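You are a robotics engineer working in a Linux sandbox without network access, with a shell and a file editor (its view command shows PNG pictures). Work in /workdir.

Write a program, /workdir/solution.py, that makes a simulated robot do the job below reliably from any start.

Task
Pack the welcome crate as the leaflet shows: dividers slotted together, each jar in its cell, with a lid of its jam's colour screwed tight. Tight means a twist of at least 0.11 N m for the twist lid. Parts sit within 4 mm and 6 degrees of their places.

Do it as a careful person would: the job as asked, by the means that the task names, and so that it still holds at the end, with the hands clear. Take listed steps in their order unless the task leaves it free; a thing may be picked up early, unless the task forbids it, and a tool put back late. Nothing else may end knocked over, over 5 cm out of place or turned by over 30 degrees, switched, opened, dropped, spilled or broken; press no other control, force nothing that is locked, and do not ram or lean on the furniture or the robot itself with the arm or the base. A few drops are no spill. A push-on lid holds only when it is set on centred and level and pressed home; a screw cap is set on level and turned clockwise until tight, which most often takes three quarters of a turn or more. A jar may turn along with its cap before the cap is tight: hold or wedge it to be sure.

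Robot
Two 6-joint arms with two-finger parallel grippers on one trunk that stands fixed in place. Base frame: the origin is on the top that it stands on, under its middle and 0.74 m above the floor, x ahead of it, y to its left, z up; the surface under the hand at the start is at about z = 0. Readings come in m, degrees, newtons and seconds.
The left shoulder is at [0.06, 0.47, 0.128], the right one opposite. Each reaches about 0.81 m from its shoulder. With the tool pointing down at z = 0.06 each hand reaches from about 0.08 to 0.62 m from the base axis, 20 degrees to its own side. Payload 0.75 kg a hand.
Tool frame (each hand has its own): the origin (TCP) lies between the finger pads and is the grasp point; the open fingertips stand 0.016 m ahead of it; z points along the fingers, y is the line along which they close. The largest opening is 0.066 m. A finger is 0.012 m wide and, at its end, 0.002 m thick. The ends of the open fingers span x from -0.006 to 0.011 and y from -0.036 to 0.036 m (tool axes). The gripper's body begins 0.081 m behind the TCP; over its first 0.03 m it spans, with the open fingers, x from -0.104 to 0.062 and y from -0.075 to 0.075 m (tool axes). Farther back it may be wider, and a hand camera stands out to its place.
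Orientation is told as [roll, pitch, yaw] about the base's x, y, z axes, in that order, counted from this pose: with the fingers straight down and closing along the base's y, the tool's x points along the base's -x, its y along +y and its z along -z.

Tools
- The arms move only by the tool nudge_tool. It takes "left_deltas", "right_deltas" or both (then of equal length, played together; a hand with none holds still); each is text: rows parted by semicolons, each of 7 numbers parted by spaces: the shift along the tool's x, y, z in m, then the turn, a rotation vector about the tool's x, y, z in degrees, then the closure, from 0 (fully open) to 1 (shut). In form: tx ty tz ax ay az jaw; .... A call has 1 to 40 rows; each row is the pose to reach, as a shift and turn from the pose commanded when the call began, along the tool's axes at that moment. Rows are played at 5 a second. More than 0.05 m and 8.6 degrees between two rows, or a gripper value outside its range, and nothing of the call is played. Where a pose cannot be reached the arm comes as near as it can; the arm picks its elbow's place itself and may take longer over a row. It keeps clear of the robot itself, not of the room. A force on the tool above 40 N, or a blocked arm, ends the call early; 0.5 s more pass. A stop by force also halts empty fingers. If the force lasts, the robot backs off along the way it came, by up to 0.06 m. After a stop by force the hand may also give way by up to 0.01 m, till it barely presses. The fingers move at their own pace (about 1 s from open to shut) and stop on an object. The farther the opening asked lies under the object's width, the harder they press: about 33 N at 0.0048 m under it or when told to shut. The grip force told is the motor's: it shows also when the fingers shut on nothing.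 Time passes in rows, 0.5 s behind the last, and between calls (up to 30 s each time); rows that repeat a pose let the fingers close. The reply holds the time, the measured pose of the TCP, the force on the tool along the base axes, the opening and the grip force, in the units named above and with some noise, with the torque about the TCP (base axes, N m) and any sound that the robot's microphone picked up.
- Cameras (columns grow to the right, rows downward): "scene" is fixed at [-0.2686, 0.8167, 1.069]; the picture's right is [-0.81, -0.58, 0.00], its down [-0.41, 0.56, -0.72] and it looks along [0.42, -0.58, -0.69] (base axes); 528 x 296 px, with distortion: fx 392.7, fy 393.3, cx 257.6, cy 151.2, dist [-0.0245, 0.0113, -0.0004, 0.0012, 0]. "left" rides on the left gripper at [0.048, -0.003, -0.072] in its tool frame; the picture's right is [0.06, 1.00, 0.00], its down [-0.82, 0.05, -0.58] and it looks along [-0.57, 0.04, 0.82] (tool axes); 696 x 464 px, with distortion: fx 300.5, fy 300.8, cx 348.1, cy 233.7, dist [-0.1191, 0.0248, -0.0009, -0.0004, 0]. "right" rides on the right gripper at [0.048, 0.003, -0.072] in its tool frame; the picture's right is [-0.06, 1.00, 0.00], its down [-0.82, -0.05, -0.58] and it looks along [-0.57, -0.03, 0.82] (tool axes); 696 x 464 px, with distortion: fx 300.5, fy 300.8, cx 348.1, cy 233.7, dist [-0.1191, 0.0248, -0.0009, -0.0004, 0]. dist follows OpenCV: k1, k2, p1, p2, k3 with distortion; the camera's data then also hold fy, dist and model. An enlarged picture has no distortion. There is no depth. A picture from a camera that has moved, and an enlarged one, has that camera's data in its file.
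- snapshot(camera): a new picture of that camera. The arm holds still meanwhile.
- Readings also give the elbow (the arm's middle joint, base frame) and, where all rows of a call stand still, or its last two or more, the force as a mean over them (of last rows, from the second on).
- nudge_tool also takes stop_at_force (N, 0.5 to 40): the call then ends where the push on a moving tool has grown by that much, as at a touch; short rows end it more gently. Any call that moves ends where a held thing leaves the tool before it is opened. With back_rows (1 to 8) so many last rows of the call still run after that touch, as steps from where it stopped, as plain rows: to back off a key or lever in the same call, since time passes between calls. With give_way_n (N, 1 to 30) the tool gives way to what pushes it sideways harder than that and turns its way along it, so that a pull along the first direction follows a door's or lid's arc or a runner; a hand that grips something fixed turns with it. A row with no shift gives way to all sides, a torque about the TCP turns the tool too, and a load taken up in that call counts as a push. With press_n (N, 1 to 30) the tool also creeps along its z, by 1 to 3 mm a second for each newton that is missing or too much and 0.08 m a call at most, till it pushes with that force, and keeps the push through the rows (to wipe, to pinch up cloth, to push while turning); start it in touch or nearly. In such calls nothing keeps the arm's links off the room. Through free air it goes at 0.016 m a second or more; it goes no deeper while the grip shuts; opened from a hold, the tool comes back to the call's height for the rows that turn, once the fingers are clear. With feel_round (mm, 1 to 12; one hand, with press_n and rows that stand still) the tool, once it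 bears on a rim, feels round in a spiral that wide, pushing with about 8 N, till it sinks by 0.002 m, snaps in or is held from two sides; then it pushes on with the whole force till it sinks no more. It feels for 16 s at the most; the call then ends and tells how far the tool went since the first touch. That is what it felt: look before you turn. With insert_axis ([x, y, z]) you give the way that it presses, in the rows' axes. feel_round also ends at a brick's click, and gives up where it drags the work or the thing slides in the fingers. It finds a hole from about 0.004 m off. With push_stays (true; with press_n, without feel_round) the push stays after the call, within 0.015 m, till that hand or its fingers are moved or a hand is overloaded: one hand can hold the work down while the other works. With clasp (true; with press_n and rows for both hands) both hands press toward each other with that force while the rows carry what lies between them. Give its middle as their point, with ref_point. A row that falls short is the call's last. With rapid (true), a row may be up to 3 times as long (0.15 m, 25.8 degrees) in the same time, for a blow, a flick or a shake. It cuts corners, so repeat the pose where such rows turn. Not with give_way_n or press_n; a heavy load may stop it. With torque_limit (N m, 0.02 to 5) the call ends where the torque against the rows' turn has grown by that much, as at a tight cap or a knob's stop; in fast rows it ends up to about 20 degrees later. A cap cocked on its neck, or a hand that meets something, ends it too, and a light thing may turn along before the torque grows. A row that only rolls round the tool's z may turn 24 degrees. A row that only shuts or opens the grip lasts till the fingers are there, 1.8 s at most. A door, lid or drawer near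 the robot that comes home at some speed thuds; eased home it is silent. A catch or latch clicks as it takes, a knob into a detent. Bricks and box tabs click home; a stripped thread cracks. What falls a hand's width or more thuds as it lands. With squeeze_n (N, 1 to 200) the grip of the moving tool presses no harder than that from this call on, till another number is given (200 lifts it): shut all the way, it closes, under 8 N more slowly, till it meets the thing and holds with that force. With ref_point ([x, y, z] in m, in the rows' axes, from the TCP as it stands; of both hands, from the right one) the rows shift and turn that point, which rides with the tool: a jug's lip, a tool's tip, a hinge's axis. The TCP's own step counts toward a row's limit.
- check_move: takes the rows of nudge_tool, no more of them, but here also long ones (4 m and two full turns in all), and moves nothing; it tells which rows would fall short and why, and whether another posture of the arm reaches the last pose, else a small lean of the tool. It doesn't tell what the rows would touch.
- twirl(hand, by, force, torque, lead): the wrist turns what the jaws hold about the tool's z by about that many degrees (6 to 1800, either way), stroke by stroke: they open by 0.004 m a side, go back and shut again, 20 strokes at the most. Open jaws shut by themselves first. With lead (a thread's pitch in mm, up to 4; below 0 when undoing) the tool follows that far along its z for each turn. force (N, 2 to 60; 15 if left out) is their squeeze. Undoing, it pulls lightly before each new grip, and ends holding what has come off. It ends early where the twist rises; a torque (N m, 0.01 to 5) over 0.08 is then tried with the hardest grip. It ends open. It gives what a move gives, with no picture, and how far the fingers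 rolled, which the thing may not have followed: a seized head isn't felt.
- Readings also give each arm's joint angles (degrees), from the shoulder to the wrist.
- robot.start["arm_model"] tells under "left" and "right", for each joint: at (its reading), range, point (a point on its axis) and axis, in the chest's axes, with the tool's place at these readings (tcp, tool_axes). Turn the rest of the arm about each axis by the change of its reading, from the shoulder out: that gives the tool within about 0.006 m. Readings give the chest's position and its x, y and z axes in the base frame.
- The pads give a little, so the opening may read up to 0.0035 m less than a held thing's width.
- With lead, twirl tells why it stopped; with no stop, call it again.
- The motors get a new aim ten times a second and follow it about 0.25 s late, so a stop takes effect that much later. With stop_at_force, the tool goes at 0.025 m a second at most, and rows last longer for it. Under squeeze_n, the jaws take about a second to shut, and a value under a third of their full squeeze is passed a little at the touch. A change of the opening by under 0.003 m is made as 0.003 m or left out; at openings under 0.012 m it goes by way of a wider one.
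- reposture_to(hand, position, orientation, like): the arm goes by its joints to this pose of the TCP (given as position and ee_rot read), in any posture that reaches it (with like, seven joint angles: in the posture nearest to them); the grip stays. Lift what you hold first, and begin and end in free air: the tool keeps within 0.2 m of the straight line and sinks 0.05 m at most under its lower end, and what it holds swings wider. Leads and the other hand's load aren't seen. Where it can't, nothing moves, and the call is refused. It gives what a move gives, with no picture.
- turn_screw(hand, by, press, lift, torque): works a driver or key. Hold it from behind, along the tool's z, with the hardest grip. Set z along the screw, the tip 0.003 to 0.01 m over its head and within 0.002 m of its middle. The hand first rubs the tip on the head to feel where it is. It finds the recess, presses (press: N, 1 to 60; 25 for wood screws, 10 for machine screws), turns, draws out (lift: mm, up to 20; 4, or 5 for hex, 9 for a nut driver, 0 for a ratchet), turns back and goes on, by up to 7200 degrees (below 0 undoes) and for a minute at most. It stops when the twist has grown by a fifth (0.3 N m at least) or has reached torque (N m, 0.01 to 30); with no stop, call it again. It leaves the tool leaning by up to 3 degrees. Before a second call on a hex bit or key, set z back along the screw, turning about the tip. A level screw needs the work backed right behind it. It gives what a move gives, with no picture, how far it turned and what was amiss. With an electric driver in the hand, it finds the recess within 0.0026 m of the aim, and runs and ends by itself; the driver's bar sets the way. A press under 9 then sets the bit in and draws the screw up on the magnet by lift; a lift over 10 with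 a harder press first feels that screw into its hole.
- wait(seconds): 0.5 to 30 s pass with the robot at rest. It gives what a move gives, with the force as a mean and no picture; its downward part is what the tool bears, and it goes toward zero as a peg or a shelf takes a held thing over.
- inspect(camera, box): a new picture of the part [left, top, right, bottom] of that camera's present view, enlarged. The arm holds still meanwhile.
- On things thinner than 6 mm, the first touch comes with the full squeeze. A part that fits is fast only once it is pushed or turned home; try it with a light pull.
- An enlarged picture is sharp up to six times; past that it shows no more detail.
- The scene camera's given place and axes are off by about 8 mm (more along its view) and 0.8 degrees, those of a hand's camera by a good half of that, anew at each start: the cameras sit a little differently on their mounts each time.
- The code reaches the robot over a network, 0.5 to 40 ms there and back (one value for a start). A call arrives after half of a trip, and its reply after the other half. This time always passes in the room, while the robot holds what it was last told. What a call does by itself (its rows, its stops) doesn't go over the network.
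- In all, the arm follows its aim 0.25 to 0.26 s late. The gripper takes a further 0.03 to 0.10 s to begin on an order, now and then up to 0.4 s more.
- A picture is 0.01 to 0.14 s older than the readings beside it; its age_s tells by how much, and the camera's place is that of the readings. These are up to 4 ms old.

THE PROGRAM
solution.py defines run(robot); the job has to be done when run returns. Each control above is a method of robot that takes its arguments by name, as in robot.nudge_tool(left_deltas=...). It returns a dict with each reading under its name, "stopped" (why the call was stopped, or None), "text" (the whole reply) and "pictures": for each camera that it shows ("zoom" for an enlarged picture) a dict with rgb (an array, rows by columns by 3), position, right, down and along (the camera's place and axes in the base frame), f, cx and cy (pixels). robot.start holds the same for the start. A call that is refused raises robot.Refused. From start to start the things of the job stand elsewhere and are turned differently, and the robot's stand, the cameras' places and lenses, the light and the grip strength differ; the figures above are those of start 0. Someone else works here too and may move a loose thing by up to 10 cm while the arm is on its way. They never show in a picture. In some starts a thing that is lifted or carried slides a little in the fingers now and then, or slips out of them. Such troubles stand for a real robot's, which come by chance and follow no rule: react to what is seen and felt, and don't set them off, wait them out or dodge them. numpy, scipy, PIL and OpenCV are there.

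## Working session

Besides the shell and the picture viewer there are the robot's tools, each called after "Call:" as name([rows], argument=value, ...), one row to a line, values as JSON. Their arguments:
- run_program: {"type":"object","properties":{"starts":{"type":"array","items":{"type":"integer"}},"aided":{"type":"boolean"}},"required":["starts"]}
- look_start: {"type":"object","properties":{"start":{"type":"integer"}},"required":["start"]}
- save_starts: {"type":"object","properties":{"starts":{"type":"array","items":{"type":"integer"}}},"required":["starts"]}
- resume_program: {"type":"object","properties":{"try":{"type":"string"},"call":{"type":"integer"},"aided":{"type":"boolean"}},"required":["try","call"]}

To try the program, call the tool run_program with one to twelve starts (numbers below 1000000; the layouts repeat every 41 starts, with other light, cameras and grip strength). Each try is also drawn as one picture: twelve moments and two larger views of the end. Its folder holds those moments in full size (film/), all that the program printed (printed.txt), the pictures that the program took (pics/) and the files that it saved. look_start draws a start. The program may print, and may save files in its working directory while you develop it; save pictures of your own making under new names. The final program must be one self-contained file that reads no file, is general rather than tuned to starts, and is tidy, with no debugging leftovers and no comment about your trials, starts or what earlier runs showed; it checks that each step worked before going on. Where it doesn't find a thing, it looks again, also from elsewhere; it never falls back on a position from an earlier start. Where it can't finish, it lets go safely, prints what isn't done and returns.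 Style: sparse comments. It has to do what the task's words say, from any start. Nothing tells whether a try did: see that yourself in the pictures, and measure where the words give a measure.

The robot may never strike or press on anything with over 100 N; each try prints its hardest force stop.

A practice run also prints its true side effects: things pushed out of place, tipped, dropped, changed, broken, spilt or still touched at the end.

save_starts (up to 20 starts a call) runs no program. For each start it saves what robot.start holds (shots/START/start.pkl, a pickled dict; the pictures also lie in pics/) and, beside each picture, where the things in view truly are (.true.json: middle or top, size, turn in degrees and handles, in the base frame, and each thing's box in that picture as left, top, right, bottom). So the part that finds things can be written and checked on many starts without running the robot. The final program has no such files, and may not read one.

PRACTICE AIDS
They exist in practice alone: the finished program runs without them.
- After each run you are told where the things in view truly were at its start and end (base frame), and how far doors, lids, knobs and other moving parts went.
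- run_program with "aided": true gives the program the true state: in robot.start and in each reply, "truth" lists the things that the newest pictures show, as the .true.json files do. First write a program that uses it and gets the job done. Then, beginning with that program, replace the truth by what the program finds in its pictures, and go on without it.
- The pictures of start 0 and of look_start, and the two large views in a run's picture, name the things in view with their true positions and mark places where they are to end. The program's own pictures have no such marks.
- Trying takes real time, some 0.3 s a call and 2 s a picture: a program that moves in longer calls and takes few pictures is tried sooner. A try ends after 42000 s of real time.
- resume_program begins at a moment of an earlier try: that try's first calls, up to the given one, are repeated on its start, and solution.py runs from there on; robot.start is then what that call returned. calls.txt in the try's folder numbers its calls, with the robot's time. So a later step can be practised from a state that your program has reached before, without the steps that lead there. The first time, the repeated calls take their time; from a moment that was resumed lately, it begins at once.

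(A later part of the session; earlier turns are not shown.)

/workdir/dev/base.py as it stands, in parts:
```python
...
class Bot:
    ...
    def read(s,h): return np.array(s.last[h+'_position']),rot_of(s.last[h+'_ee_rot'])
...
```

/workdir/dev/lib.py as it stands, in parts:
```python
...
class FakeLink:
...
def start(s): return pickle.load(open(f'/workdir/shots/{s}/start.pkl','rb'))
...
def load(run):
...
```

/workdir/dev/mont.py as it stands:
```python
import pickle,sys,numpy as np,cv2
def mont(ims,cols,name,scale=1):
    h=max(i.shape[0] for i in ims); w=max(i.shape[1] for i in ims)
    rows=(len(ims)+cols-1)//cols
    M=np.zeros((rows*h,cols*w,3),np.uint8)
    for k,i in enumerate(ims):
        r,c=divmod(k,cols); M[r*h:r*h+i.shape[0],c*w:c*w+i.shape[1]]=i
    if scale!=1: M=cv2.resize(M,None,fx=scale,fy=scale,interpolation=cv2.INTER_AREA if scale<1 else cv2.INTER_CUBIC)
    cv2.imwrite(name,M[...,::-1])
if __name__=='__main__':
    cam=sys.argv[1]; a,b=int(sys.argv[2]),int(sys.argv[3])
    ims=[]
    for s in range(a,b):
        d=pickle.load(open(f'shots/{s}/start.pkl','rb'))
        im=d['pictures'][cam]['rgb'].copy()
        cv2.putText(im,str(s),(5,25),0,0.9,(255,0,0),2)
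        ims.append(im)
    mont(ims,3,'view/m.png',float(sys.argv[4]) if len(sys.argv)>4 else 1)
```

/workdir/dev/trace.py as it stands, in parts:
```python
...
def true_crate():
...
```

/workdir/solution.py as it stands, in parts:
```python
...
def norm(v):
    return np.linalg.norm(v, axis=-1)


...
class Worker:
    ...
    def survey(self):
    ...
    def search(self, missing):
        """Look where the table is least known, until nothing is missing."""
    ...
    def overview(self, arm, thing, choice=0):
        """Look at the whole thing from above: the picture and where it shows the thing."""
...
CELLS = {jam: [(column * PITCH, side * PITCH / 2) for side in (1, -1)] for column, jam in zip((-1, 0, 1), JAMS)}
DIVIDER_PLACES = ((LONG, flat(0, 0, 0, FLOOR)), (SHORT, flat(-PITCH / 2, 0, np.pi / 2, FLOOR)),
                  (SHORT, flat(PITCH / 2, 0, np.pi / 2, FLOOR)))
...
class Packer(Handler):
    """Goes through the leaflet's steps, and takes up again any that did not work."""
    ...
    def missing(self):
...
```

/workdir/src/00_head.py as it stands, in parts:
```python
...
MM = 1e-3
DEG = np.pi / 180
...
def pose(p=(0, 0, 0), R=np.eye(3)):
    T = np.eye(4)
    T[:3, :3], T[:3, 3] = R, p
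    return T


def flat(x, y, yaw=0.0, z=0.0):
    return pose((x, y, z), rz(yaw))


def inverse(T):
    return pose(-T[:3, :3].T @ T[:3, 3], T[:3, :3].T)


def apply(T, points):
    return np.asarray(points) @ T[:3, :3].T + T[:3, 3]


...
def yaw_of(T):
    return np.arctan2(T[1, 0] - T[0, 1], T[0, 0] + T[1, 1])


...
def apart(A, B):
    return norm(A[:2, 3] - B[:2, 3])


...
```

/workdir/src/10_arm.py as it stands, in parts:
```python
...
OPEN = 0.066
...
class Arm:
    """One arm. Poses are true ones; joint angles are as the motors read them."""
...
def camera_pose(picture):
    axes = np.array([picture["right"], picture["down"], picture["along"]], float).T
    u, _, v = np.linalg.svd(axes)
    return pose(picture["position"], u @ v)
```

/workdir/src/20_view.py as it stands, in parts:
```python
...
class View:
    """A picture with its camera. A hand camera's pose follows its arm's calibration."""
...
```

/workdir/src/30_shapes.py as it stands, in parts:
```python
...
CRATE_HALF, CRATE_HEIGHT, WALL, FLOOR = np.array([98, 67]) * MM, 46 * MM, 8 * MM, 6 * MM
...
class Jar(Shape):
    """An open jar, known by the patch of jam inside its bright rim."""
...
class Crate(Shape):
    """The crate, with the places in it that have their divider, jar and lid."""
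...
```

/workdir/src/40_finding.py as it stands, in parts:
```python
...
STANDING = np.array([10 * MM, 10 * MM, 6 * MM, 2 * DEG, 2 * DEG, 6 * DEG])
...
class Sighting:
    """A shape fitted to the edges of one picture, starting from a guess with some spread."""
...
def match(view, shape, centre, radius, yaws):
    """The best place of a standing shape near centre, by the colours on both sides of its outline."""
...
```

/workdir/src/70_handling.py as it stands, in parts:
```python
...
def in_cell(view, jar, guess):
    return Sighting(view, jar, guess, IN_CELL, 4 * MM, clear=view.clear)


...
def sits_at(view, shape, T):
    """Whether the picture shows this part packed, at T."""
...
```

View /workdir/view/m221.png

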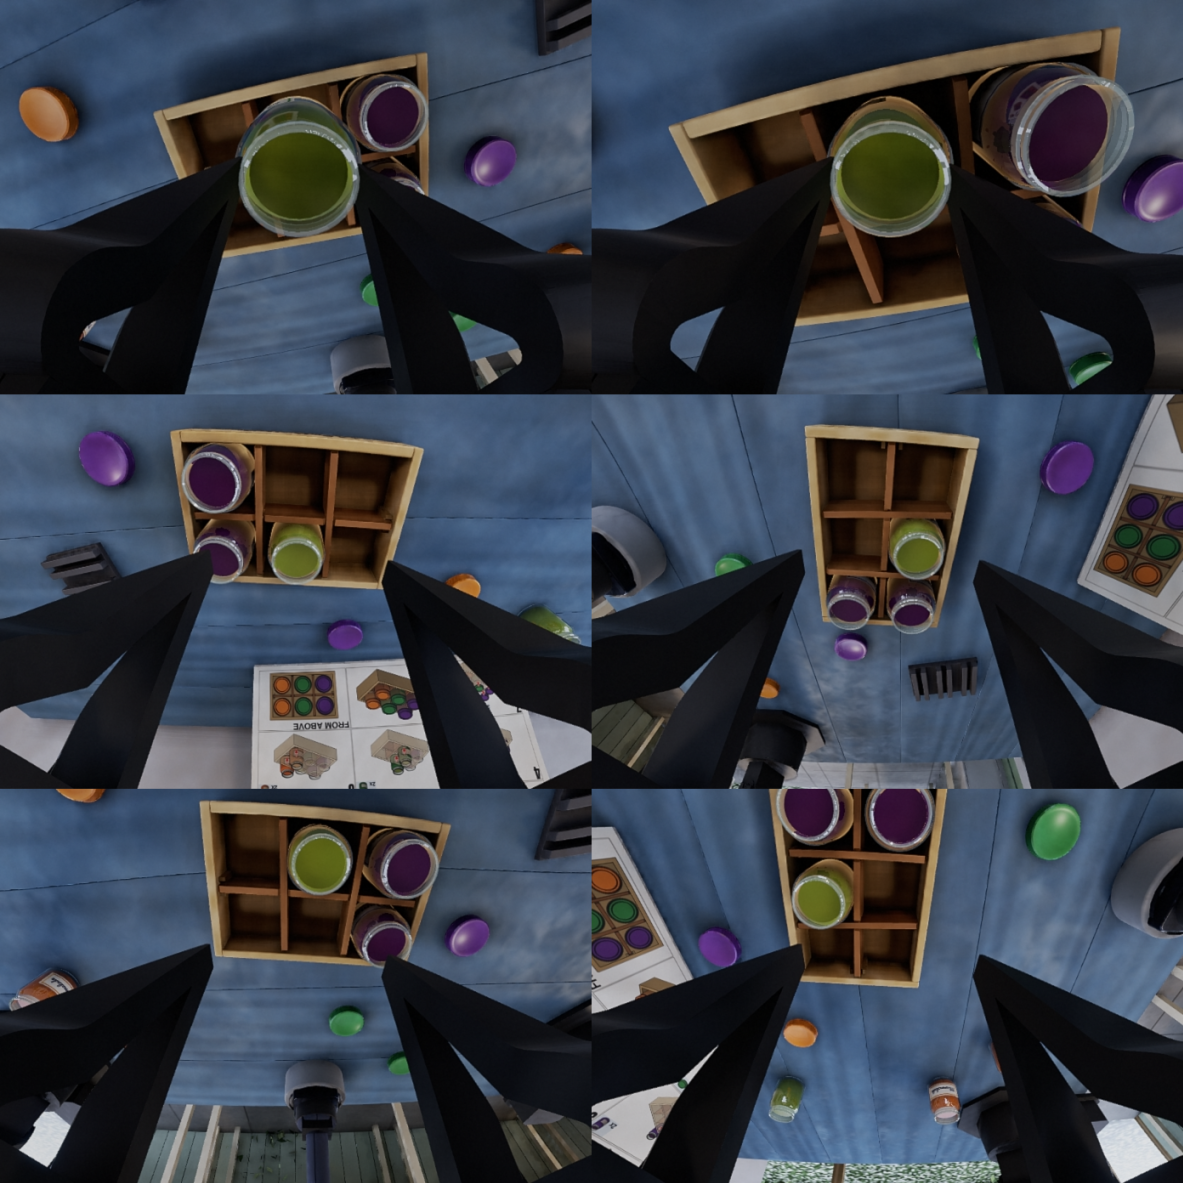

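```bash
cd /workdir && cat src/20_view.py; cat dev/endcolour.py; cat dev/n5.py; cat dev/trace.py
```

```text
# ---------------------------------------------------------------- pictures

# Cross sections of a finger: z, x from, x to, and y from, y to beyond the half opening.
FINGER = np.array([[16, -1.7, 8.35, 0, 2.3], [0, -6.9, 11.3, 1.5, 9.5], [-20, -20, 15, 3, 21],
                   [-38, -27, 23, 4, 28], [-50, -30, 30, 5, 32], [-62, -29, 28, 5, 32],
                   [-80, -25, 24, 5, 32]]) * MM


# Hue from, hue to, least saturation, least brightness, and a typical colour.
COLOURS = {"table": (190, 235, .19, .12, (60, 100, 150)),
           "damson": (245, 330, .3, .08, (125, 60, 175)),
           "gooseberry": (52, 172, .26, .12, (50, 150, 70)),
           "marmalade": (6, 46, .45, .3, (225, 125, 40)),
           "damson lid": (242, 315, .28, .08, (125, 60, 175)),
           "gooseberry lid": (85, 176, .22, .12, (50, 150, 70)),
           "marmalade lid": (8, 68, .4, .3, (225, 125, 40)),
           "wood": (10, 62, .13, .18, (190, 160, 110)),
           "brown": (6, 39, .33, .13, (130, 80, 40))}
# Mixes of red, green and blue that tell a thing from a ground other than the table.
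MIXES = {"dark": (-1 / 3, -1 / 3, -1 / 3), "ruddy": (1, -.6, 0),
         "damson lid": (.5, -1, .5), "gooseberry lid": (-.5, 1, -.5), "marmalade lid": (1, 0, -1)}
JAMS = ("damson", "gooseberry", "marmalade")


def ramp(x, middle, width):
    return np.clip((x - middle) / width + 0.5, 0, 1)


def finger_sections(opening):
    return np.array([[[(x, side * (opening / 2 + y), z) for x in (x0, x1) for y in (y0, y1)]
                      for z, x0, x1, y0, y1 in FINGER] for side in (1, -1)])


class View:
    """A picture with its camera. A hand camera's pose follows its arm's calibration."""

    def __init__(self, picture, arm=None):
        self.picture, self.rgb = picture, np.ascontiguousarray(picture["rgb"])
        self.size = np.array(self.rgb.shape[1::-1])
        self.focal = np.array([picture["f"], picture.get("fy", picture["f"])], float)
        self.centre = np.array([picture["cx"], picture["cy"]], float)
        self.dist = np.array(picture.get("dist", [0] * 5), float)
        self.arm, self.camera = arm, camera_pose(picture)
        self.smooth = cv2.GaussianBlur(self.rgb.astype(np.float32), (0, 0), 0.7)
        self.open = np.ones(self.rgb.shape[:2], np.uint8)
        self.hsv = cv2.cvtColor(self.smooth / 255, cv2.COLOR_RGB2HSV)
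        if arm:
            self.q, self.opening, self.carried = arm.q, arm.width, arm.carried
            self.refresh()

    def refresh(self):
        self.camera = self.arm.camera_at(self.q)
        self.hand = self.arm.hand_at(self.q)
        hidden = np.zeros_like(self.open)
        for finger in finger_sections(self.opening):
            for k in range(len(finger) - 1):
                self.fill(hidden, apply(self.hand, finger[k:k + 2].reshape(-1, 3)))
        for side in (1, -1):
            base = corners((-0.02, self.opening / 2 + 0.012, -0.08), (0.017, self.opening / 2 + 0.056, -0.042))
            self.fill(hidden, apply(self.hand, base * [1, side, 1]))
        self.open = 1 - cv2.dilate(hidden, np.ones((7, 7), np.uint8))
        self.clear = self.open
        if len(self.carried):
            self.fill(hidden, apply(self.hand, self.carried))
            self.clear = self.open * (1 - cv2.dilate(hidden, np.ones((25, 25), np.uint8)))

    def moved_to(self, hand):
        """The same camera on a hand at another pose, to tell what it would show."""
        view = copy(self)
        view.camera = hand @ self.arm.camera_on_hand()
        return view

    @property
    def eye(self):
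        return self.camera[:3, 3]

    def pixels(self, points):
        c = (np.asarray(points) - self.eye) @ self.camera[:3, :3]
        n = c[..., :2] / np.maximum(c[..., 2:], 1e-3)
        x, y = n[..., 0], n[..., 1]
        r2 = np.minimum(x * x + y * y, 4)
        k1, k2, p1, p2, k3 = self.dist
        skew = np.stack([2 * p1 * x * y + p2 * (r2 + 2 * x * x),
                         p1 * (r2 + 2 * y * y) + 2 * p2 * x * y], -1)
        return (n * (1 + r2 * (k1 + r2 * (k2 + r2 * k3)))[..., None] + skew) * self.focal + self.centre

    def rays(self, pixels):
        n = ((np.asarray(pixels, float) - self.centre) / self.focal).reshape(-1, 1, 2)
        n = cv2.undistortPointsIter(n, np.eye(3), self.dist, None, None, (3, 30, 1e-9))[:, 0]
        return np.c_[n, np.ones(len(n))] @ self.camera[:3, :3].T

    def on_plane(self, pixels, z):
        d = self.rays(pixels)
        return self.eye + d * ((z - self.eye[2]) / np.minimum(d[:, 2], -1e-3))[:, None]

    def at(self, image, pixels):
        """The image at these pixels, zero outside."""
        q = np.clip(pixels, -1e4, 1e4).astype(np.float32)
        grid = q.reshape(-1, q.shape[-2], 2)
        values = cv2.remap(image, grid, None, cv2.INTER_LINEAR)
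        return values.reshape(q.shape[:-1] + image.shape[2:])

    def shows(self, points, mask=None):
        return self.at(self.open if mask is None else mask, self.pixels(points)) > 0

    def fill(self, image, points, value=1):
        hull = cv2.convexHull(np.clip(self.pixels(points) * 16, -1e6, 1e6).astype(np.int32))
        return cv2.fillConvexPoly(image, hull, value, shift=4)

    def likeness(self, name, pixels=None):
        """How well the picture has the named look, from 0 to 1."""
        hsv = self.hsv if pixels is None else self.at(self.hsv, pixels)
        hue, saturation, value = np.moveaxis(hsv, -1, 0)
        if name == "glass":
            return ramp(-saturation, -0.36, 0.2) * ramp(value, 0.3, 0.15)
        if name.startswith("not "):
            return 1 - self.likeness(name[4:], pixels)
        low, high, least, darkest, _ = COLOURS[name]
        return (ramp(hue, low, 6) * ramp(-hue, -high, 6) * ramp(saturation, least, 0.12)
                * ramp(value, darkest, 0.08))

    def contrast(self, name, pixels):
        """A measure, linear in the picture, that steps up where the named thing begins."""
        rgb = self.at(self.smooth, pixels)
        if name == "rim":
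            return -rgb.min(-1)
        if name in MIXES:
            return rgb @ MIXES[name]
        table, colour = unit(np.array(COLOURS["table"][4])), np.array(COLOURS[name][4])
        return rgb @ unit(colour - table * (colour @ table))
import glob, cv2, sys, json, numpy as np
for run in sys.argv[1:]:
  for l in open(f'/workdir/dev/end{run}.txt'):
    a,b,c=[np.array(p.split(),float) for p in l.split('|')]
    f=sorted(glob.glob(f'/workdir/runs/{run}_start{int(a[0])}/pics/*.png'),key=lambda s:int(s.split('/')[-1].split('_')[0]))[-1]
    j=json.load(open(f[:-3]+'json')); hsv=cv2.cvtColor(cv2.imread(f),cv2.COLOR_BGR2HSV).astype(float); h=hsv[...,0]*2
    P=(np.c_[c.reshape(6,2)/1e3,[.075]*6]-j['position'])@np.array([j['right'],j['down'],j['along']]).T
    uv=(P[:,:2]/P[:,2:]*j['f']+[j['cx'],j['cy']]).reshape(3,2,2).mean(1)
    near=[]
    for lo,hi in ((250,310),(100,170)):
        m=cv2.erode(((h>lo)&(h<hi)&(hsv[...,1]>70)&(hsv[...,2]>70)).astype(np.uint8),np.ones((15,15)))
        near.append(int(np.linalg.norm(uv-np.argwhere(m).mean(0)[::-1],axis=1).argmin()))
    print(int(a[0]),'ok' if near==[0,1] else near,end='; ')
from lib import *
# final overview pictures with calibrations -> finals.pkl
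out=[]
for d in sorted(glob.glob('/workdir/runs/03[234]_*')):
    if 'packed' not in open(d+'/printed.txt').read(): continue
    log=load(d); L=FakeLink(log[0][2])
    cks=sorted(glob.glob(d+'/ck*.ck'),key=lambda f:int(f.split('/ck')[1][:-3]))
    i,c,p,last,tr=list(shots(log))[-1]
    out.append((d,cks[-1],log[0][2],c,pic(p),last,tr))
pickle.dump(out,open('finals.pkl','wb'))
mont([o[4]['rgb'][:330] for o in out[:12]],3,'/workdir/view/m.png'); print(len(out))
import pickle, time, traceback
_inner = run
class _Traced:
    def __init__(s, robot):
        s._r = robot; s.Refused = robot.Refused; s.start = robot.start; s.log = [('start', {}, s._strip(robot.start))]
    def _strip(s, r):
        r = dict(r); r['pictures'] = {c: {k: v for k, v in p.items() if k != 'rgb'} for c, p in r.get('pictures', {}).items()}
        return r
    def __getattr__(s, name):
        def f(**k):
            try: r = getattr(s._r, name)(**k)
            except s.Refused as e:
                s.log.append((name, k, {'refused': str(e)})); raise
            s.log.append((name, k, s._strip(r))); return r
        return f
_T = None; _F = None
def note(*a):
    np.set_printoptions(precision=2, suppress=True, linewidth=200)
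    print('[%d]' % (len(_T.log) - 1), *a, file=_F, flush=True)
def truth(name=''):
    for _, _, r in _T.log[::-1]:
        if r.get('truth') is not None: return [t for t in r['truth'] if name in t['name']]
    return []
def tilt_of(T):
    return np.arccos(np.clip(T[2, 2], -1, 1))
def true_hold(w, view):
    h = w.hold; P = view.hand @ inverse(h.local); c = apply(P, EZ * h.shape.high[2] / 2)
    T = sorted(truth(h.shape.kind), key=lambda t: norm(t['centre'] - c))
    if not T: return ''
    return 'TRUE %s tilt %s' % (np.round(view.hand[:3, :3].T @ (T[0]['centre'] - c) * 1e3, 1), T[0]['tilt'])
def true_cell(w, cell):
    c = apply(w.crate.pose, (*cell, 0)); T = [t for t in truth() if norm((t['centre'] - c)[:2]) < .02 and t['centre'][2] > .03]
    j = [t for t in T if 'jar' in t['name']]; l = [t for t in T if 'lid' in t['name']]
    if not (j and l): return ''
    return 'TRUE lid %s t%s jar y%.0f rel %.0f' % (np.round(np.subtract(l[0]['centre'], j[0]['centre']) * 1e3), l[0]['tilt'], j[0]['yaw'], (j[0]['yaw'] - l[0]['yaw']) % 360)
def true_crate():
    c = truth('crate')
    if not c: return ''
    c = c[0]; C = flat(*c['centre'][:2], c['yaw'] * DEG); o = 'TRUE'
    for t in truth():
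        if t is not c and norm(np.subtract(t['centre'], c['centre'])[:2]) < .1:
            p = apply(inverse(C), t['centre']) * 1e3; d = 'divider' in t['name']
            o += ' %s(%.0f,%.0f,%.0f%s%s)' % (t['name'][-3:], *p, ' y%.0f' % (wrap((t['yaw'] - c['yaw']) * DEG, np.pi / 2) / DEG) if d else '', ' t%s' % t['tilt'] if t['tilt'] else '')
    return o
import io, base64, zlib
class _P(pickle.Pickler):
    def persistent_id(s, o):
        if isinstance(o, Link): return 'link'
        if isinstance(o, type) and globals().get(o.__name__) is o: return o.__name__
def checkpoint(w):
    f = io.BytesIO(); _P(f, 2).dump(w); open('ck%d.ck' % (len(_T.log) - 1), 'wb').write(zlib.compress(f.getvalue()))
def restore(robot):
    link = Link(robot); u = pickle.Unpickler(io.BytesIO(zlib.decompress(base64.b64decode(_CK))))
    u.persistent_load = lambda k: link if k == 'link' else globals()[k]
    return u.load()
def run(robot):
    global _T, _F
    _T = _Traced(robot); _F = open('notes.txt', 'w')
    try: _inner(_T)
    except Exception:
        note(traceback.format_exc()); raise
    finally:
        pickle.dump(_T.log, open('log.pkl', 'wb')); _F.close()
```

```bash
cd /workdir && sed -n 1,140p src/10_arm.py; cat runs/057_start221/pics/387_left.json; ls runs/057_start221 runs/050_start141 | head -40; sed -n 1,40p src/00_head.py
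```

```text
# ---------------------------------------------------------------- arms

UPPER_ARM, UPPER_BEND = np.hypot(0.05955, 0.3), np.arctan2(0.05955, 0.3)
FOREARM, HAND, STRETCH = 0.3, 0.1998, 0.601
TOOL = np.array([[0, 0, 1.], [0, 1, 0], [-1, 0, 0]])
DOWN = np.diag([-1., 1, -1])
JOINT_LOW = np.array([-170, -98, 24, -120, 12, -168]) * DEG
JOINT_HIGH = np.array([170, 66, 172, 120, 121, 168]) * DEG
STIFFNESS = np.array([80, 130, 225, 65, 72, 12.])
STILL = np.array([.04, .06, .05, .1, .1, .1]) * DEG
OPEN = 0.066
TIP = 0.016

# Calibration of an arm: joint offsets, sag of shoulder and elbow, shift of the base,
# the camera's shift and turn on the hand, and the tilt of the base.
OFFSET, SAG, BASE, MOUNT, TILT = slice(0, 6), slice(6, 8), slice(8, 11), slice(11, 17), slice(17, 19)
CALIBRATION_SPREAD = np.r_[np.array([1, .4, .5, 3, 1.5, 3, .4, .6]) * DEG, [1.5 * MM, 1.5 * MM, 1 * MM],
                           [5 * MM] * 3, [0.4 * DEG] * 3, [0.35 * DEG] * 2]


class Trouble(Exception):
    """A step did not work out."""


class Slipped(Trouble):
    """What the hand held has left it."""


def hand_down(yaw, lean=0.0):
    """Tool axes with the fingers down, leaning by a turn about their closing line."""
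    return rz(yaw) @ ry(-lean) @ DOWN


def line(start, goal, step=0.025):
    twist = difference(goal, start)
    count = int(max(norm(twist[:3]) / step, norm(twist[3:]) / (6 * DEG)) + 0.98)
    return [nudged(start, twist * k / count) for k in range(1, count + 1)] or [goal]


def yaw_and_swing(R):
    yaw = yaw_of(R @ DOWN)
    return yaw, turn_vector(rz(-yaw) @ R @ DOWN)


class Arm:
    """One arm. Poses are true ones; joint angles are as the motors read them."""

    def __init__(self, link, name):
        self.link, self.name = link, name
        self.side = 1 if name == "right" else -1
        self.shoulder = np.add(link.start["arm_model"][name]["point"][1],
                               link.start["chest position"])
        self.calibration = np.zeros(len(CALIBRATION_SPREAD))
        self.mount = inverse(self.reading()) @ camera_pose(link.start["pictures"][name])
        self.aim, self.adrift = self.reading(), True
        self.jaw = 0.0
        self.empty()

    def empty(self):
        self.held_width, self.load, self.carried = 0.0, 0.0, np.zeros((0, 3))

    def chain(self, q):
        heading = rz(q[0])
        elbow = self.shoulder + heading @ ry(q[1] + UPPER_BEND)[:, 2] * UPPER_ARM
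        forearm = heading @ ry(q[1] + q[2] - np.pi / 2)
        wrist = elbow + forearm[:, 0] * FOREARM
        R = forearm @ rx(q[3]) @ ry(q[4]) @ rx(q[5]) @ TOOL
        return elbow, wrist, pose(wrist + R[:, 2] * HAND, R)

    def forward(self, q):
        return self.chain(q)[2]

    def backward(self, T):
        w = T[:3, 3] - T[:3, 2] * HAND - self.shoulder
        heading, r = np.arctan2(w[1], w[0]), np.hypot(w[0], w[1])
        d = np.hypot(r, w[2])
        c = np.clip((UPPER_ARM ** 2 + d * d - FOREARM ** 2) / (2 * UPPER_ARM * d), -1, 1)
        upper = np.pi / 2 - np.arctan2(w[2], r) - np.arccos(c)
        pitch = np.arctan2(UPPER_ARM * np.cos(upper) - w[2], r - UPPER_ARM * np.sin(upper))
        M = (rz(heading) @ ry(pitch)).T @ T[:3, :3] @ TOOL.T
        return np.array([heading, upper - UPPER_BEND, pitch + np.pi / 2 - upper + UPPER_BEND,
                         np.arctan2(M[1, 0], -M[2, 0]), np.arccos(np.clip(M[0, 0], -1, 1)),
                         np.arctan2(M[0, 1], M[0, 2])])

    def jacobian(self, q):
        T = self.forward(q)
        return np.array([difference(self.forward(q + d), T) / 1e-6 for d in np.eye(6) * 1e-6]).T

    def joint_error(self, q, calibration):
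        fore = np.sin(q[1] + q[2])
        upper = np.sin(q[1] + UPPER_BEND)
        error = calibration[OFFSET].copy()
        error[1:3] += calibration[SAG] * [0.55 * upper + 0.45 * fore - 0.7, fore - 0.9]
        return error

    def footing(self, calibration):
        """The move from where the base is said to be to where it is."""
        foot, R = self.shoulder * [1, 1, 0], turn([*calibration[TILT], 0])
        return pose(foot - R @ foot + calibration[BASE], R)

    def hand_at(self, q, calibration=None):
        c = self.calibration if calibration is None else calibration
        return self.footing(c) @ self.forward(q + self.joint_error(q, c))

    def camera_on_hand(self, calibration=None):
        return nudged(self.mount, (self.calibration if calibration is None else calibration)[MOUNT])

    def camera_at(self, q, calibration=None):
        return self.hand_at(q, calibration) @ self.camera_on_hand(calibration)

    def camera_slope(self, q):
        """How the camera's pose at q follows each entry of the calibration."""
        camera = self.camera_at(q)
        return np.array([difference(self.camera_at(q, self.calibration + d), camera) / 1e-6
                         for d in np.eye(len(self.calibration)) * 1e-6]).T

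    def joints_for(self, T):
        q = self.backward(inverse(self.footing(self.calibration)) @ T)
        return q - self.joint_error(q, self.calibration)

    def margin(self, T):
        """The least angle that any joint has left at T; negative when out of reach."""
        q = self.joints_for(T)
        return min((q - JOINT_LOW).min(), (JOINT_HIGH - q).min())

    def slack(self, wrists):
        return STRETCH - norm(wrists - self.shoulder)

    def within_reach(self, T, spare=2 * MM):
        """T, drawn toward the shoulder as far as it takes to reach it."""
        inward = -rz(self.heading(T[:3, 3]))[:, 0]
        for step in np.arange(0, 0.25, 0.003):
            if self.slack(backed(T, HAND)[:3, 3] + inward * step) > spare:
                return shifted(T, inward * step)
        return T

    def rising(self, T, height):
        return [self.within_reach(P) for P in line(T, raised(T, max(height, 0)), 0.02)]
{"position": [0.2528, 0.002, 0.2642], "right": [0.0014, 0.9993, 0.0367], "down": [0.8026, -0.023, 0.596], "along": [0.5965, 0.0286, -0.8021], "f": 300.5, "cx": 348.1, "cy": 233.7, "fy": 300.8, "dist": [-0.1191, 0.0248, -0.0009, -0.0004, 0], "model": "radial", "age_s": 0.067}runs/050_start141:
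calls.txt
ck45.ck
ck98.ck
film
film.png
log.pkl
notes.txt
pics
printed.txt
solution.py

runs/057_start221:
calls.txt
film
film.png
pics
printed.txt
solution.py
"""Pack the welcome crate: dividers, jars by colour, then lids screwed tight.

The hand cameras calibrate the arms on the things they see, and every grasp and
insertion is aimed from a fresh picture and checked afterwards.
"""
from contextlib import suppress
from copy import copy
from itertools import permutations, product

import cv2
import numpy as np
from scipy.spatial.transform import Rotation

MM = 1e-3
DEG = np.pi / 180
EY, EZ = np.eye(3)[1:]


# ---------------------------------------------------------------- geometry

def turn(vector):
    return cv2.Rodrigues(np.asarray(vector, float))[0]


def turn_vector(R):
    axis = np.array([R[2, 1] - R[1, 2], R[0, 2] - R[2, 0], R[1, 0] - R[0, 1]]) / 2
    sine, cosine = norm(axis), (np.trace(R) - 1) / 2
    if cosine < -0.9:
        return Rotation.from_matrix(R).as_rotvec()
    return axis * (np.arctan2(sine, cosine) / sine if sine > 1e-12 else 1)


def rx(a):
    c, s = np.cos(a), np.sin(a)
    return np.array([[1, 0, 0], [0, c, -s], [0, s, c]])


def ry(a):
    c, s = np.cos(a), np.sin(a)
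    return np.array([[c, 0, s], [0, 1, 0], [-s, 0, c]])
```

```bash
cd /workdir && cat dev/lib.py; cat dev/n7.py | head -40; cat > dev/z1.py <<'E'
from lib import *
import json
log=load('/workdir/runs/050_start141')
class A:
    def __init__(s,p):
        s.cam=camera_pose(p); s.q=None; s.width=OPEN; s.carried=np.zeros((0,3))
        s.mount=Arm(FakeLink(log[0][2]),'left').mount
    def camera_at(s,q): return s.cam
    def hand_at(s,q): return s.cam@inverse(s.mount)
for k in (387,390,394,399):
    f=f'/workdir/runs/057_start221/pics/{k}_left'
    p=json.load(open(f+'.json')); p['rgb']=cv2.imread(f+'.png')[...,::-1]
    v=View(p,A(p)); T=flat(.325,.001,-96*DEG)
    T=match(v,Crate(),T[:2,3],.04,yaw_of(T)+np.arange(-8,9,2)*DEG)[1]
    for r in (9,4): s=Sighting(v,Crate(),T,STANDING*2,r*MM); T=s.pose
    g=T@flat(0,.031,0,FLOOR); j=in_cell(v,Jar('gooseberry'),g)
    print(k,'crate %.2f'%s.agrees,'jar %.2f'%j.agrees,apply(inverse(g),j.pose[:3,3])*1e3,apart(j.pose,g)*1e3,sits_at(v,Jar('gooseberry'),g))
E
cd dev && python z1.py
```

```text
import sys,glob,pickle,json
sys.path.insert(0,'/workdir/dev')
for _f in sorted(glob.glob('/workdir/src/*.py')): exec(compile(open(_f).read(),_f,'exec'))
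from mont import mont
np.set_printoptions(precision=2,suppress=True,linewidth=170)
class FakeLink:
    def __init__(s,start): s.start=s.last=start
def start(s): return pickle.load(open(f'/workdir/shots/{s}/start.pkl','rb'))
import os
def load(run):
    run=run if os.path.isdir(run) else '/workdir/runs/'+run
    log=pickle.load(open(run+'/log.pkl','rb')); files=sorted(glob.glob(run+'/pics/*.png'),key=lambda f:(int(os.path.basename(f).split('_')[0]),f))
    for c,p in log[0][2]['pictures'].items(): p['rgb']=cv2.imread(run+f'/pics/000_{c}.png')[...,::-1].copy()
    rest=[f for f in files if not os.path.basename(f).startswith('000_')]; k=0
    for n,a,r in log[1:]:
        for c,p in r.get('pictures',{}).items():
            p['file']=rest[k]; k+=1
    return log
def pic(p):
    if 'rgb' not in p: p=dict(p,rgb=cv2.imread(p['file'])[...,::-1].copy())
    return p
def shots(log):
    """yields (index, camera, picture, readings, truth)"""
    last=log[0][2]
    for i,(n,a,r) in enumerate(log):
        if 'left_position' in r: last=r
        if i and r.get('pictures'): yield i,a.get('camera'),list(r['pictures'].values())[0],last,r.get('truth')
def overlay(im,v,s,col=(255,0,0)):
    P=s.shape.outline(apply(inverse(s.pose),v.eye))[0]
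    for q in v.pixels(apply(s.pose,P)): cv2.circle(im,tuple(np.round(q).astype(int)),0,col,-1)
    return im
import zlib,io
def restore(ck,link):
    u=pickle.Unpickler(io.BytesIO(zlib.decompress(open(ck,'rb').read()))); u.persistent_load=lambda k: link if k=='link' else globals()[k]
    w=u.load()
    for a in w.arms:
        if len(a.calibration)<len(CALIBRATION_SPREAD): a.calibration=np.r_[a.calibration,np.zeros(len(CALIBRATION_SPREAD)-len(a.calibration))]; w.world.slopes={}
    return w
def crop(im,c,r,k):
    c=np.round(c).astype(int); p=cv2.copyMakeBorder(im,r,r,r,r,0)[max(c[1],0):c[1]+2*r,max(c[0],0):c[0]+2*r]
    return cv2.resize(p,None,fx=k,fy=k,interpolation=cv2.INTER_CUBIC)
def zoomed(v,centre,r,k,sets):
    c=np.round(v.pixels(centre)).astype(int); im=crop(v.rgb,c,r,k)
    for P,col in sets:
        if P.shape[1]==3: P=v.pixels(P)
        for q in (P-c+r+.5)*k-.5: cv2.circle(im,tuple(np.round(q).astype(int)),1,col,-1)
    return im
def note(*a): pass
Faulty=Packer
exec(open('n6.py').read().split('E={}')[0])
for d,ck,st,c,p,last,tr in pickle.load(open('finals.pkl','rb')):
    L=FakeLink(st); w=restore(ck,L); L.last=last; arm=w.arms[c=='right']; arm.empty(); v=View(p,arm)
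    C=w.measure(v,w.crate); o=[]
    for jam in JAMS:
      for cell in CELLS[jam]:
        r=[]
        for K in (Lid,Far):
            sh=K(jam); sh.edge='x'+jam
            s=Sighting(v,sh,C@flat(*cell,0,.0632),np.array([3*MM,3*MM,.3*MM,.3*DEG,.3*DEG,1]),5*MM); r.append(s)
        e=[(apply(inverse(C),s.pose[:3,3])[:2]-cell)*1e3 for s in r]
        o.append('%.1f d%.1f a%2.0f/%2.0f'%(norm(e[0]),norm(e[0]-e[1]),r[0].agrees*10,r[1].agrees*10))
    ys=[]
    for ln,pl in DIVIDER_PLACES[1:]:
        s=Sighting(v, DividerTop(ln), C@pl, np.array([MM, MM, MM / 2, 0.2 * DEG, 0.2 * DEG, 3 * DEG]), 3 * MM); ys.append(difference(s.pose,C@pl)[5]/DEG)
    print(d[-2:],' | '.join(o),np.round(ys,1),w.crate.sightings[-1].doubt[:2]*1e3)
387 crate 0.96 jar 1.00 [-3.57 -2.16 -0.15] 4.172619910836679 True
390 crate 0.92 jar 0.97 [-2.19 -1.44 -0.2 ] 2.6223955524687685 True
394 crate 0.99 jar 0.97 [-2.72 -2.01  0.03] 3.3866077295325283 True
399 crate 1.00 jar 1.00 [-3.23 -2.23  0.05] 3.925240175227959 True
```

```bash
cd /workdir && cat dev/build.py && cat > dev/r6.py <<'E'
def run(robot):
    w = Packer(robot)
    w.contents.dividers = [p for _, p in DIVIDER_PLACES]; w.stock.holds.clear()
    w.contents.jars = list(CELLS["damson"])
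    w.survey(); w.search(lambda: [n for n in w.missing() if n == "crate"])
    arm = w.arms[0]
    view, crate = w.overview(arm, w.crate)
    if not sits_at(view, Jar("damson"), crate @ flat(*CELLS["damson"][0], 0, FLOOR)):
        w.crate.pose = w.crate.pose @ flat(0, 0, np.pi)
    cell = min(CELLS["gooseberry"], key=lambda c: norm(apply(w.crate.pose, (*c, 0))[:2] - [.353, .002]))
    w.contents.jars.append(cell)
    for choice in range(4):
        view, crate = w.overview(arm, w.crate, choice)
        T = crate @ flat(*cell, 0, FLOOR); s = in_cell(view, Jar("gooseberry"), T)
        print(choice, cell, "%.2f" % s.agrees, np.round(apply(inverse(T), s.pose[:3, 3]) * 1e3, 1), round(apart(s.pose, T) * 1e3, 1), sits_at(view, Jar("gooseberry"), T), true_crate())
E
python dev/build.py r6.py trace.py
```

```text
import sys,glob,base64
def text(): return ''.join(open(f).read() for f in sorted(glob.glob('/workdir/src/*.py')))
if __name__=='__main__':
    t=text()
    if len(sys.argv)==1: t=''.join(l for l in t.splitlines(True) if not l.rstrip().endswith('#D'))
    open('/workdir/solution.py','w').write(t+''.join('\n\n'+(open('/workdir/dev/'+f).read() if f.endswith('.py') else '_CK=%r\n'%base64.b64encode(open(f,'rb').read())) for f in sys.argv[1:]))
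```

Call:
resume_program(try="057_start221", call=358, aided=true)

```text
start 221: the program crashed; ended at 515 s after 0 calls; force stops 0; side effects: none; picture: runs/058_start221/film.png
truly, at the start (base frame, m): welcome crate middle [0.326, 0.004, 0.023], turned -96.0 degrees; long divider middle [0.453, -0.253, 0.027], turned -82.0 degrees; short divider middle [0.413, -0.259, 0.027], turned -82.0 degrees; short divider middle [0.374, -0.264, 0.027], turned -82.0 degrees; small damson jam jar middle [0.116, 0.118, 0.033], turned 160.0 degrees; small damson jam jar middle [0.435, 0.444, 0.033], turned -37.0 degrees; small gooseberry jam jar middle [0.49, 0.349, 0.033], turned 138.0 degrees; small gooseberry jam jar middle [0.284, 0.229, 0.033], turned -66.0 degrees; small marmalade jar middle [0.123, 0.244, 0.033], turned -131.0 degrees; small marmalade jar middle [0.212, 0.355, 0.033], turned 9.0 degrees; twist lid middle [0.266, -0.177, 0.006], turned 28.0 degrees; twist lid middle [0.505, 0.065, 0.006], turned -29.0 degrees; twist lid middle [0.038, -0.148, 0.006], turned -23.0 degrees; twist lid middle [0.138, -0.044, 0.006], turned -23.0 degrees; twist lid middle [0.096, -0.284, 0.006], turned -87.0 degrees; twist lid middle [0.437, 0.211, 0.006], turned 104.0 degrees
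truly, at the end (base frame, m): welcome crate middle [0.325, 0.001, 0.023], turned -96.0 degrees; long divider middle [0.324, 0.001, 0.025], turned -96.0 degrees; short divider middle [0.321, -0.03, 0.025], turned 174.0 degrees; short divider middle [0.328, 0.032, 0.025], turned -2.0 degrees; small damson jam jar middle [0.35, -0.066, 0.039], turned 124.0 degrees; small damson jam jar middle [0.286, -0.058, 0.039], turned 123.0 degrees; small gooseberry jam jar middle [0.49, 0.349, 0.033], turned 138.0 degrees; small gooseberry jam jar middle [0.353, 0.002, 0.039], turned 138.0 degrees; small marmalade jar middle [0.123, 0.244, 0.033], turned -131.0 degrees; small marmalade jar middle [0.212, 0.355, 0.033], turned 9.0 degrees; twist lid middle [0.266, -0.177, 0.006], turned 28.0 degrees; twist lid middle [0.505, 0.065, 0.006], turned -29.0 degrees; twist lid middle [0.038, -0.148, 0.006], turned -23.0 degrees; twist lid middle [0.138, -0.044, 0.006], turned -23.0 degrees; twist lid middle [0.096, -0.284, 0.006], turned -87.0 degrees; twist lid middle [0.437, 0.211, 0.006], turned 104.0 degrees
Traceback (most recent call last):
  File "solution.py", line 2604, in run
    try: _inner(_T)
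         ~~~~~~^^^^
  File "solution.py", line 2530, in run
    w = Packer(robot)
  File "solution.py", line 2345, in __init__
    super().__init__(robot)
    ~~~~~~~~~~~~~~~~^^^^^^^
  File "solution.py", line 1796, in __init__
    super().__init__(robot)
    ~~~~~~~~~~~~~~~~^^^^^^^
  File "solution.py", line 1523, in __init__
    super().__init__(robot)
    ~~~~~~~~~~~~~~~~^^^^^^^
  File "solution.py", line 1243, in __init__
    self.arms = [Arm(self.link, name) for name in ("left", "right")]
                 ~~~^^^^^^^^^^^^^^^^^
  File "solution.py", line 165, in __init__
    self.mount = inverse(self.reading()) @ camera_pose(link.start["pictures"][name])
                                                       ~~~~~~~~~~~~~~~~~~~~~~^^^^^^
KeyError: 'right'
```

```bash
cd /workdir && python - <<'E'
s=open('dev/r6.py').read()
s=s.replace("    w = Packer(robot)\n","    robot.start['pictures'] = {c: robot.snapshot(camera=c)['pictures'][c] for c in ('left', 'right')}\n    w = Packer(robot)\n")
open('dev/r6.py','w').write(s)
E
python dev/build.py r6.py trace.py
```

```text
(no output)
```

Call:
resume_program(try="057_start221", call=358, aided=true)

```text
start 221: the program ran to its end; ended at 632 s after 65 calls; force stops 0; side effects: none; picture: runs/059_start221/film.png
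truly, at the start (base frame, m): welcome crate middle [0.326, 0.004, 0.023], turned -96.0 degrees; long divider middle [0.453, -0.253, 0.027], turned -82.0 degrees; short divider middle [0.413, -0.259, 0.027], turned -82.0 degrees; short divider middle [0.374, -0.264, 0.027], turned -82.0 degrees; small damson jam jar middle [0.116, 0.118, 0.033], turned 160.0 degrees; small damson jam jar middle [0.435, 0.444, 0.033], turned -37.0 degrees; small gooseberry jam jar middle [0.49, 0.349, 0.033], turned 138.0 degrees; small gooseberry jam jar middle [0.284, 0.229, 0.033], turned -66.0 degrees; small marmalade jar middle [0.123, 0.244, 0.033], turned -131.0 degrees; small marmalade jar middle [0.212, 0.355, 0.033], turned 9.0 degrees; twist lid middle [0.266, -0.177, 0.006], turned 28.0 degrees; twist lid middle [0.505, 0.065, 0.006], turned -29.0 degrees; twist lid middle [0.038, -0.148, 0.006], turned -23.0 degrees; twist lid middle [0.138, -0.044, 0.006], turned -23.0 degrees; twist lid middle [0.096, -0.284, 0.006], turned -87.0 degrees; twist lid middle [0.437, 0.211, 0.006], turned 104.0 degrees
truly, at the end (base frame, m): welcome crate middle [0.325, 0.001, 0.023], turned -96.0 degrees; long divider middle [0.324, 0.001, 0.025], turned -96.0 degrees; short divider middle [0.321, -0.03, 0.025], turned 174.0 degrees; short divider middle [0.328, 0.032, 0.025], turned -2.0 degrees; small damson jam jar middle [0.35, -0.066, 0.039], turned 124.0 degrees; small damson jam jar middle [0.286, -0.058, 0.039], turned 123.0 degrees; small gooseberry jam jar middle [0.49, 0.349, 0.033], turned 138.0 degrees; small gooseberry jam jar middle [0.353, 0.002, 0.039], turned 138.0 degrees; small marmalade jar middle [0.123, 0.244, 0.033], turned -131.0 degrees; small marmalade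 jar middle [0.212, 0.355, 0.033], turned 9.0 degrees; twist lid middle [0.266, -0.177, 0.006], turned 28.0 degrees; twist lid middle [0.505, 0.065, 0.006], turned -29.0 degrees; twist lid middle [0.038, -0.148, 0.006], turned -23.0 degrees; twist lid middle [0.138, -0.044, 0.006], turned -23.0 degrees; twist lid middle [0.096, -0.284, 0.006], turned -87.0 degrees; twist lid middle [0.437, 0.211, 0.006], turned 104.0 degrees
0 (0.0, -0.031) 1.00 [ 3.7  2.8 -0.1] 4.6 False TRUE der(0,-1,25 y0) der(31,-1,25 y0 t2) der(-31,-0,25 y4) jar(64,32,39) jar(63,-33,39) jar(-4,28,39)
1 (0.0, -0.031) 1.00 [ 3.8  2.5 -0.3] 4.6 False TRUE der(0,-1,25 y0) der(31,-1,25 y0 t2) der(-31,-0,25 y4) jar(64,32,39) jar(63,-33,39) jar(-4,28,39)
2 (0.0, -0.031) 1.00 [3.9 2.5 0. ] 4.6 False TRUE der(0,-1,25 y0) der(31,-1,25 y0 t2) der(-31,-0,25 y4) jar(64,32,39) jar(63,-33,39) jar(-4,28,39)
3 (0.0, -0.031) 1.00 [3.5 2.7 0. ] 4.4 True TRUE der(0,-1,25 y0) der(31,-1,25 y0 t2) der(-31,-0,25 y4) jar(64,32,39) jar(63,-33,39) jar(-4,28,39)
```

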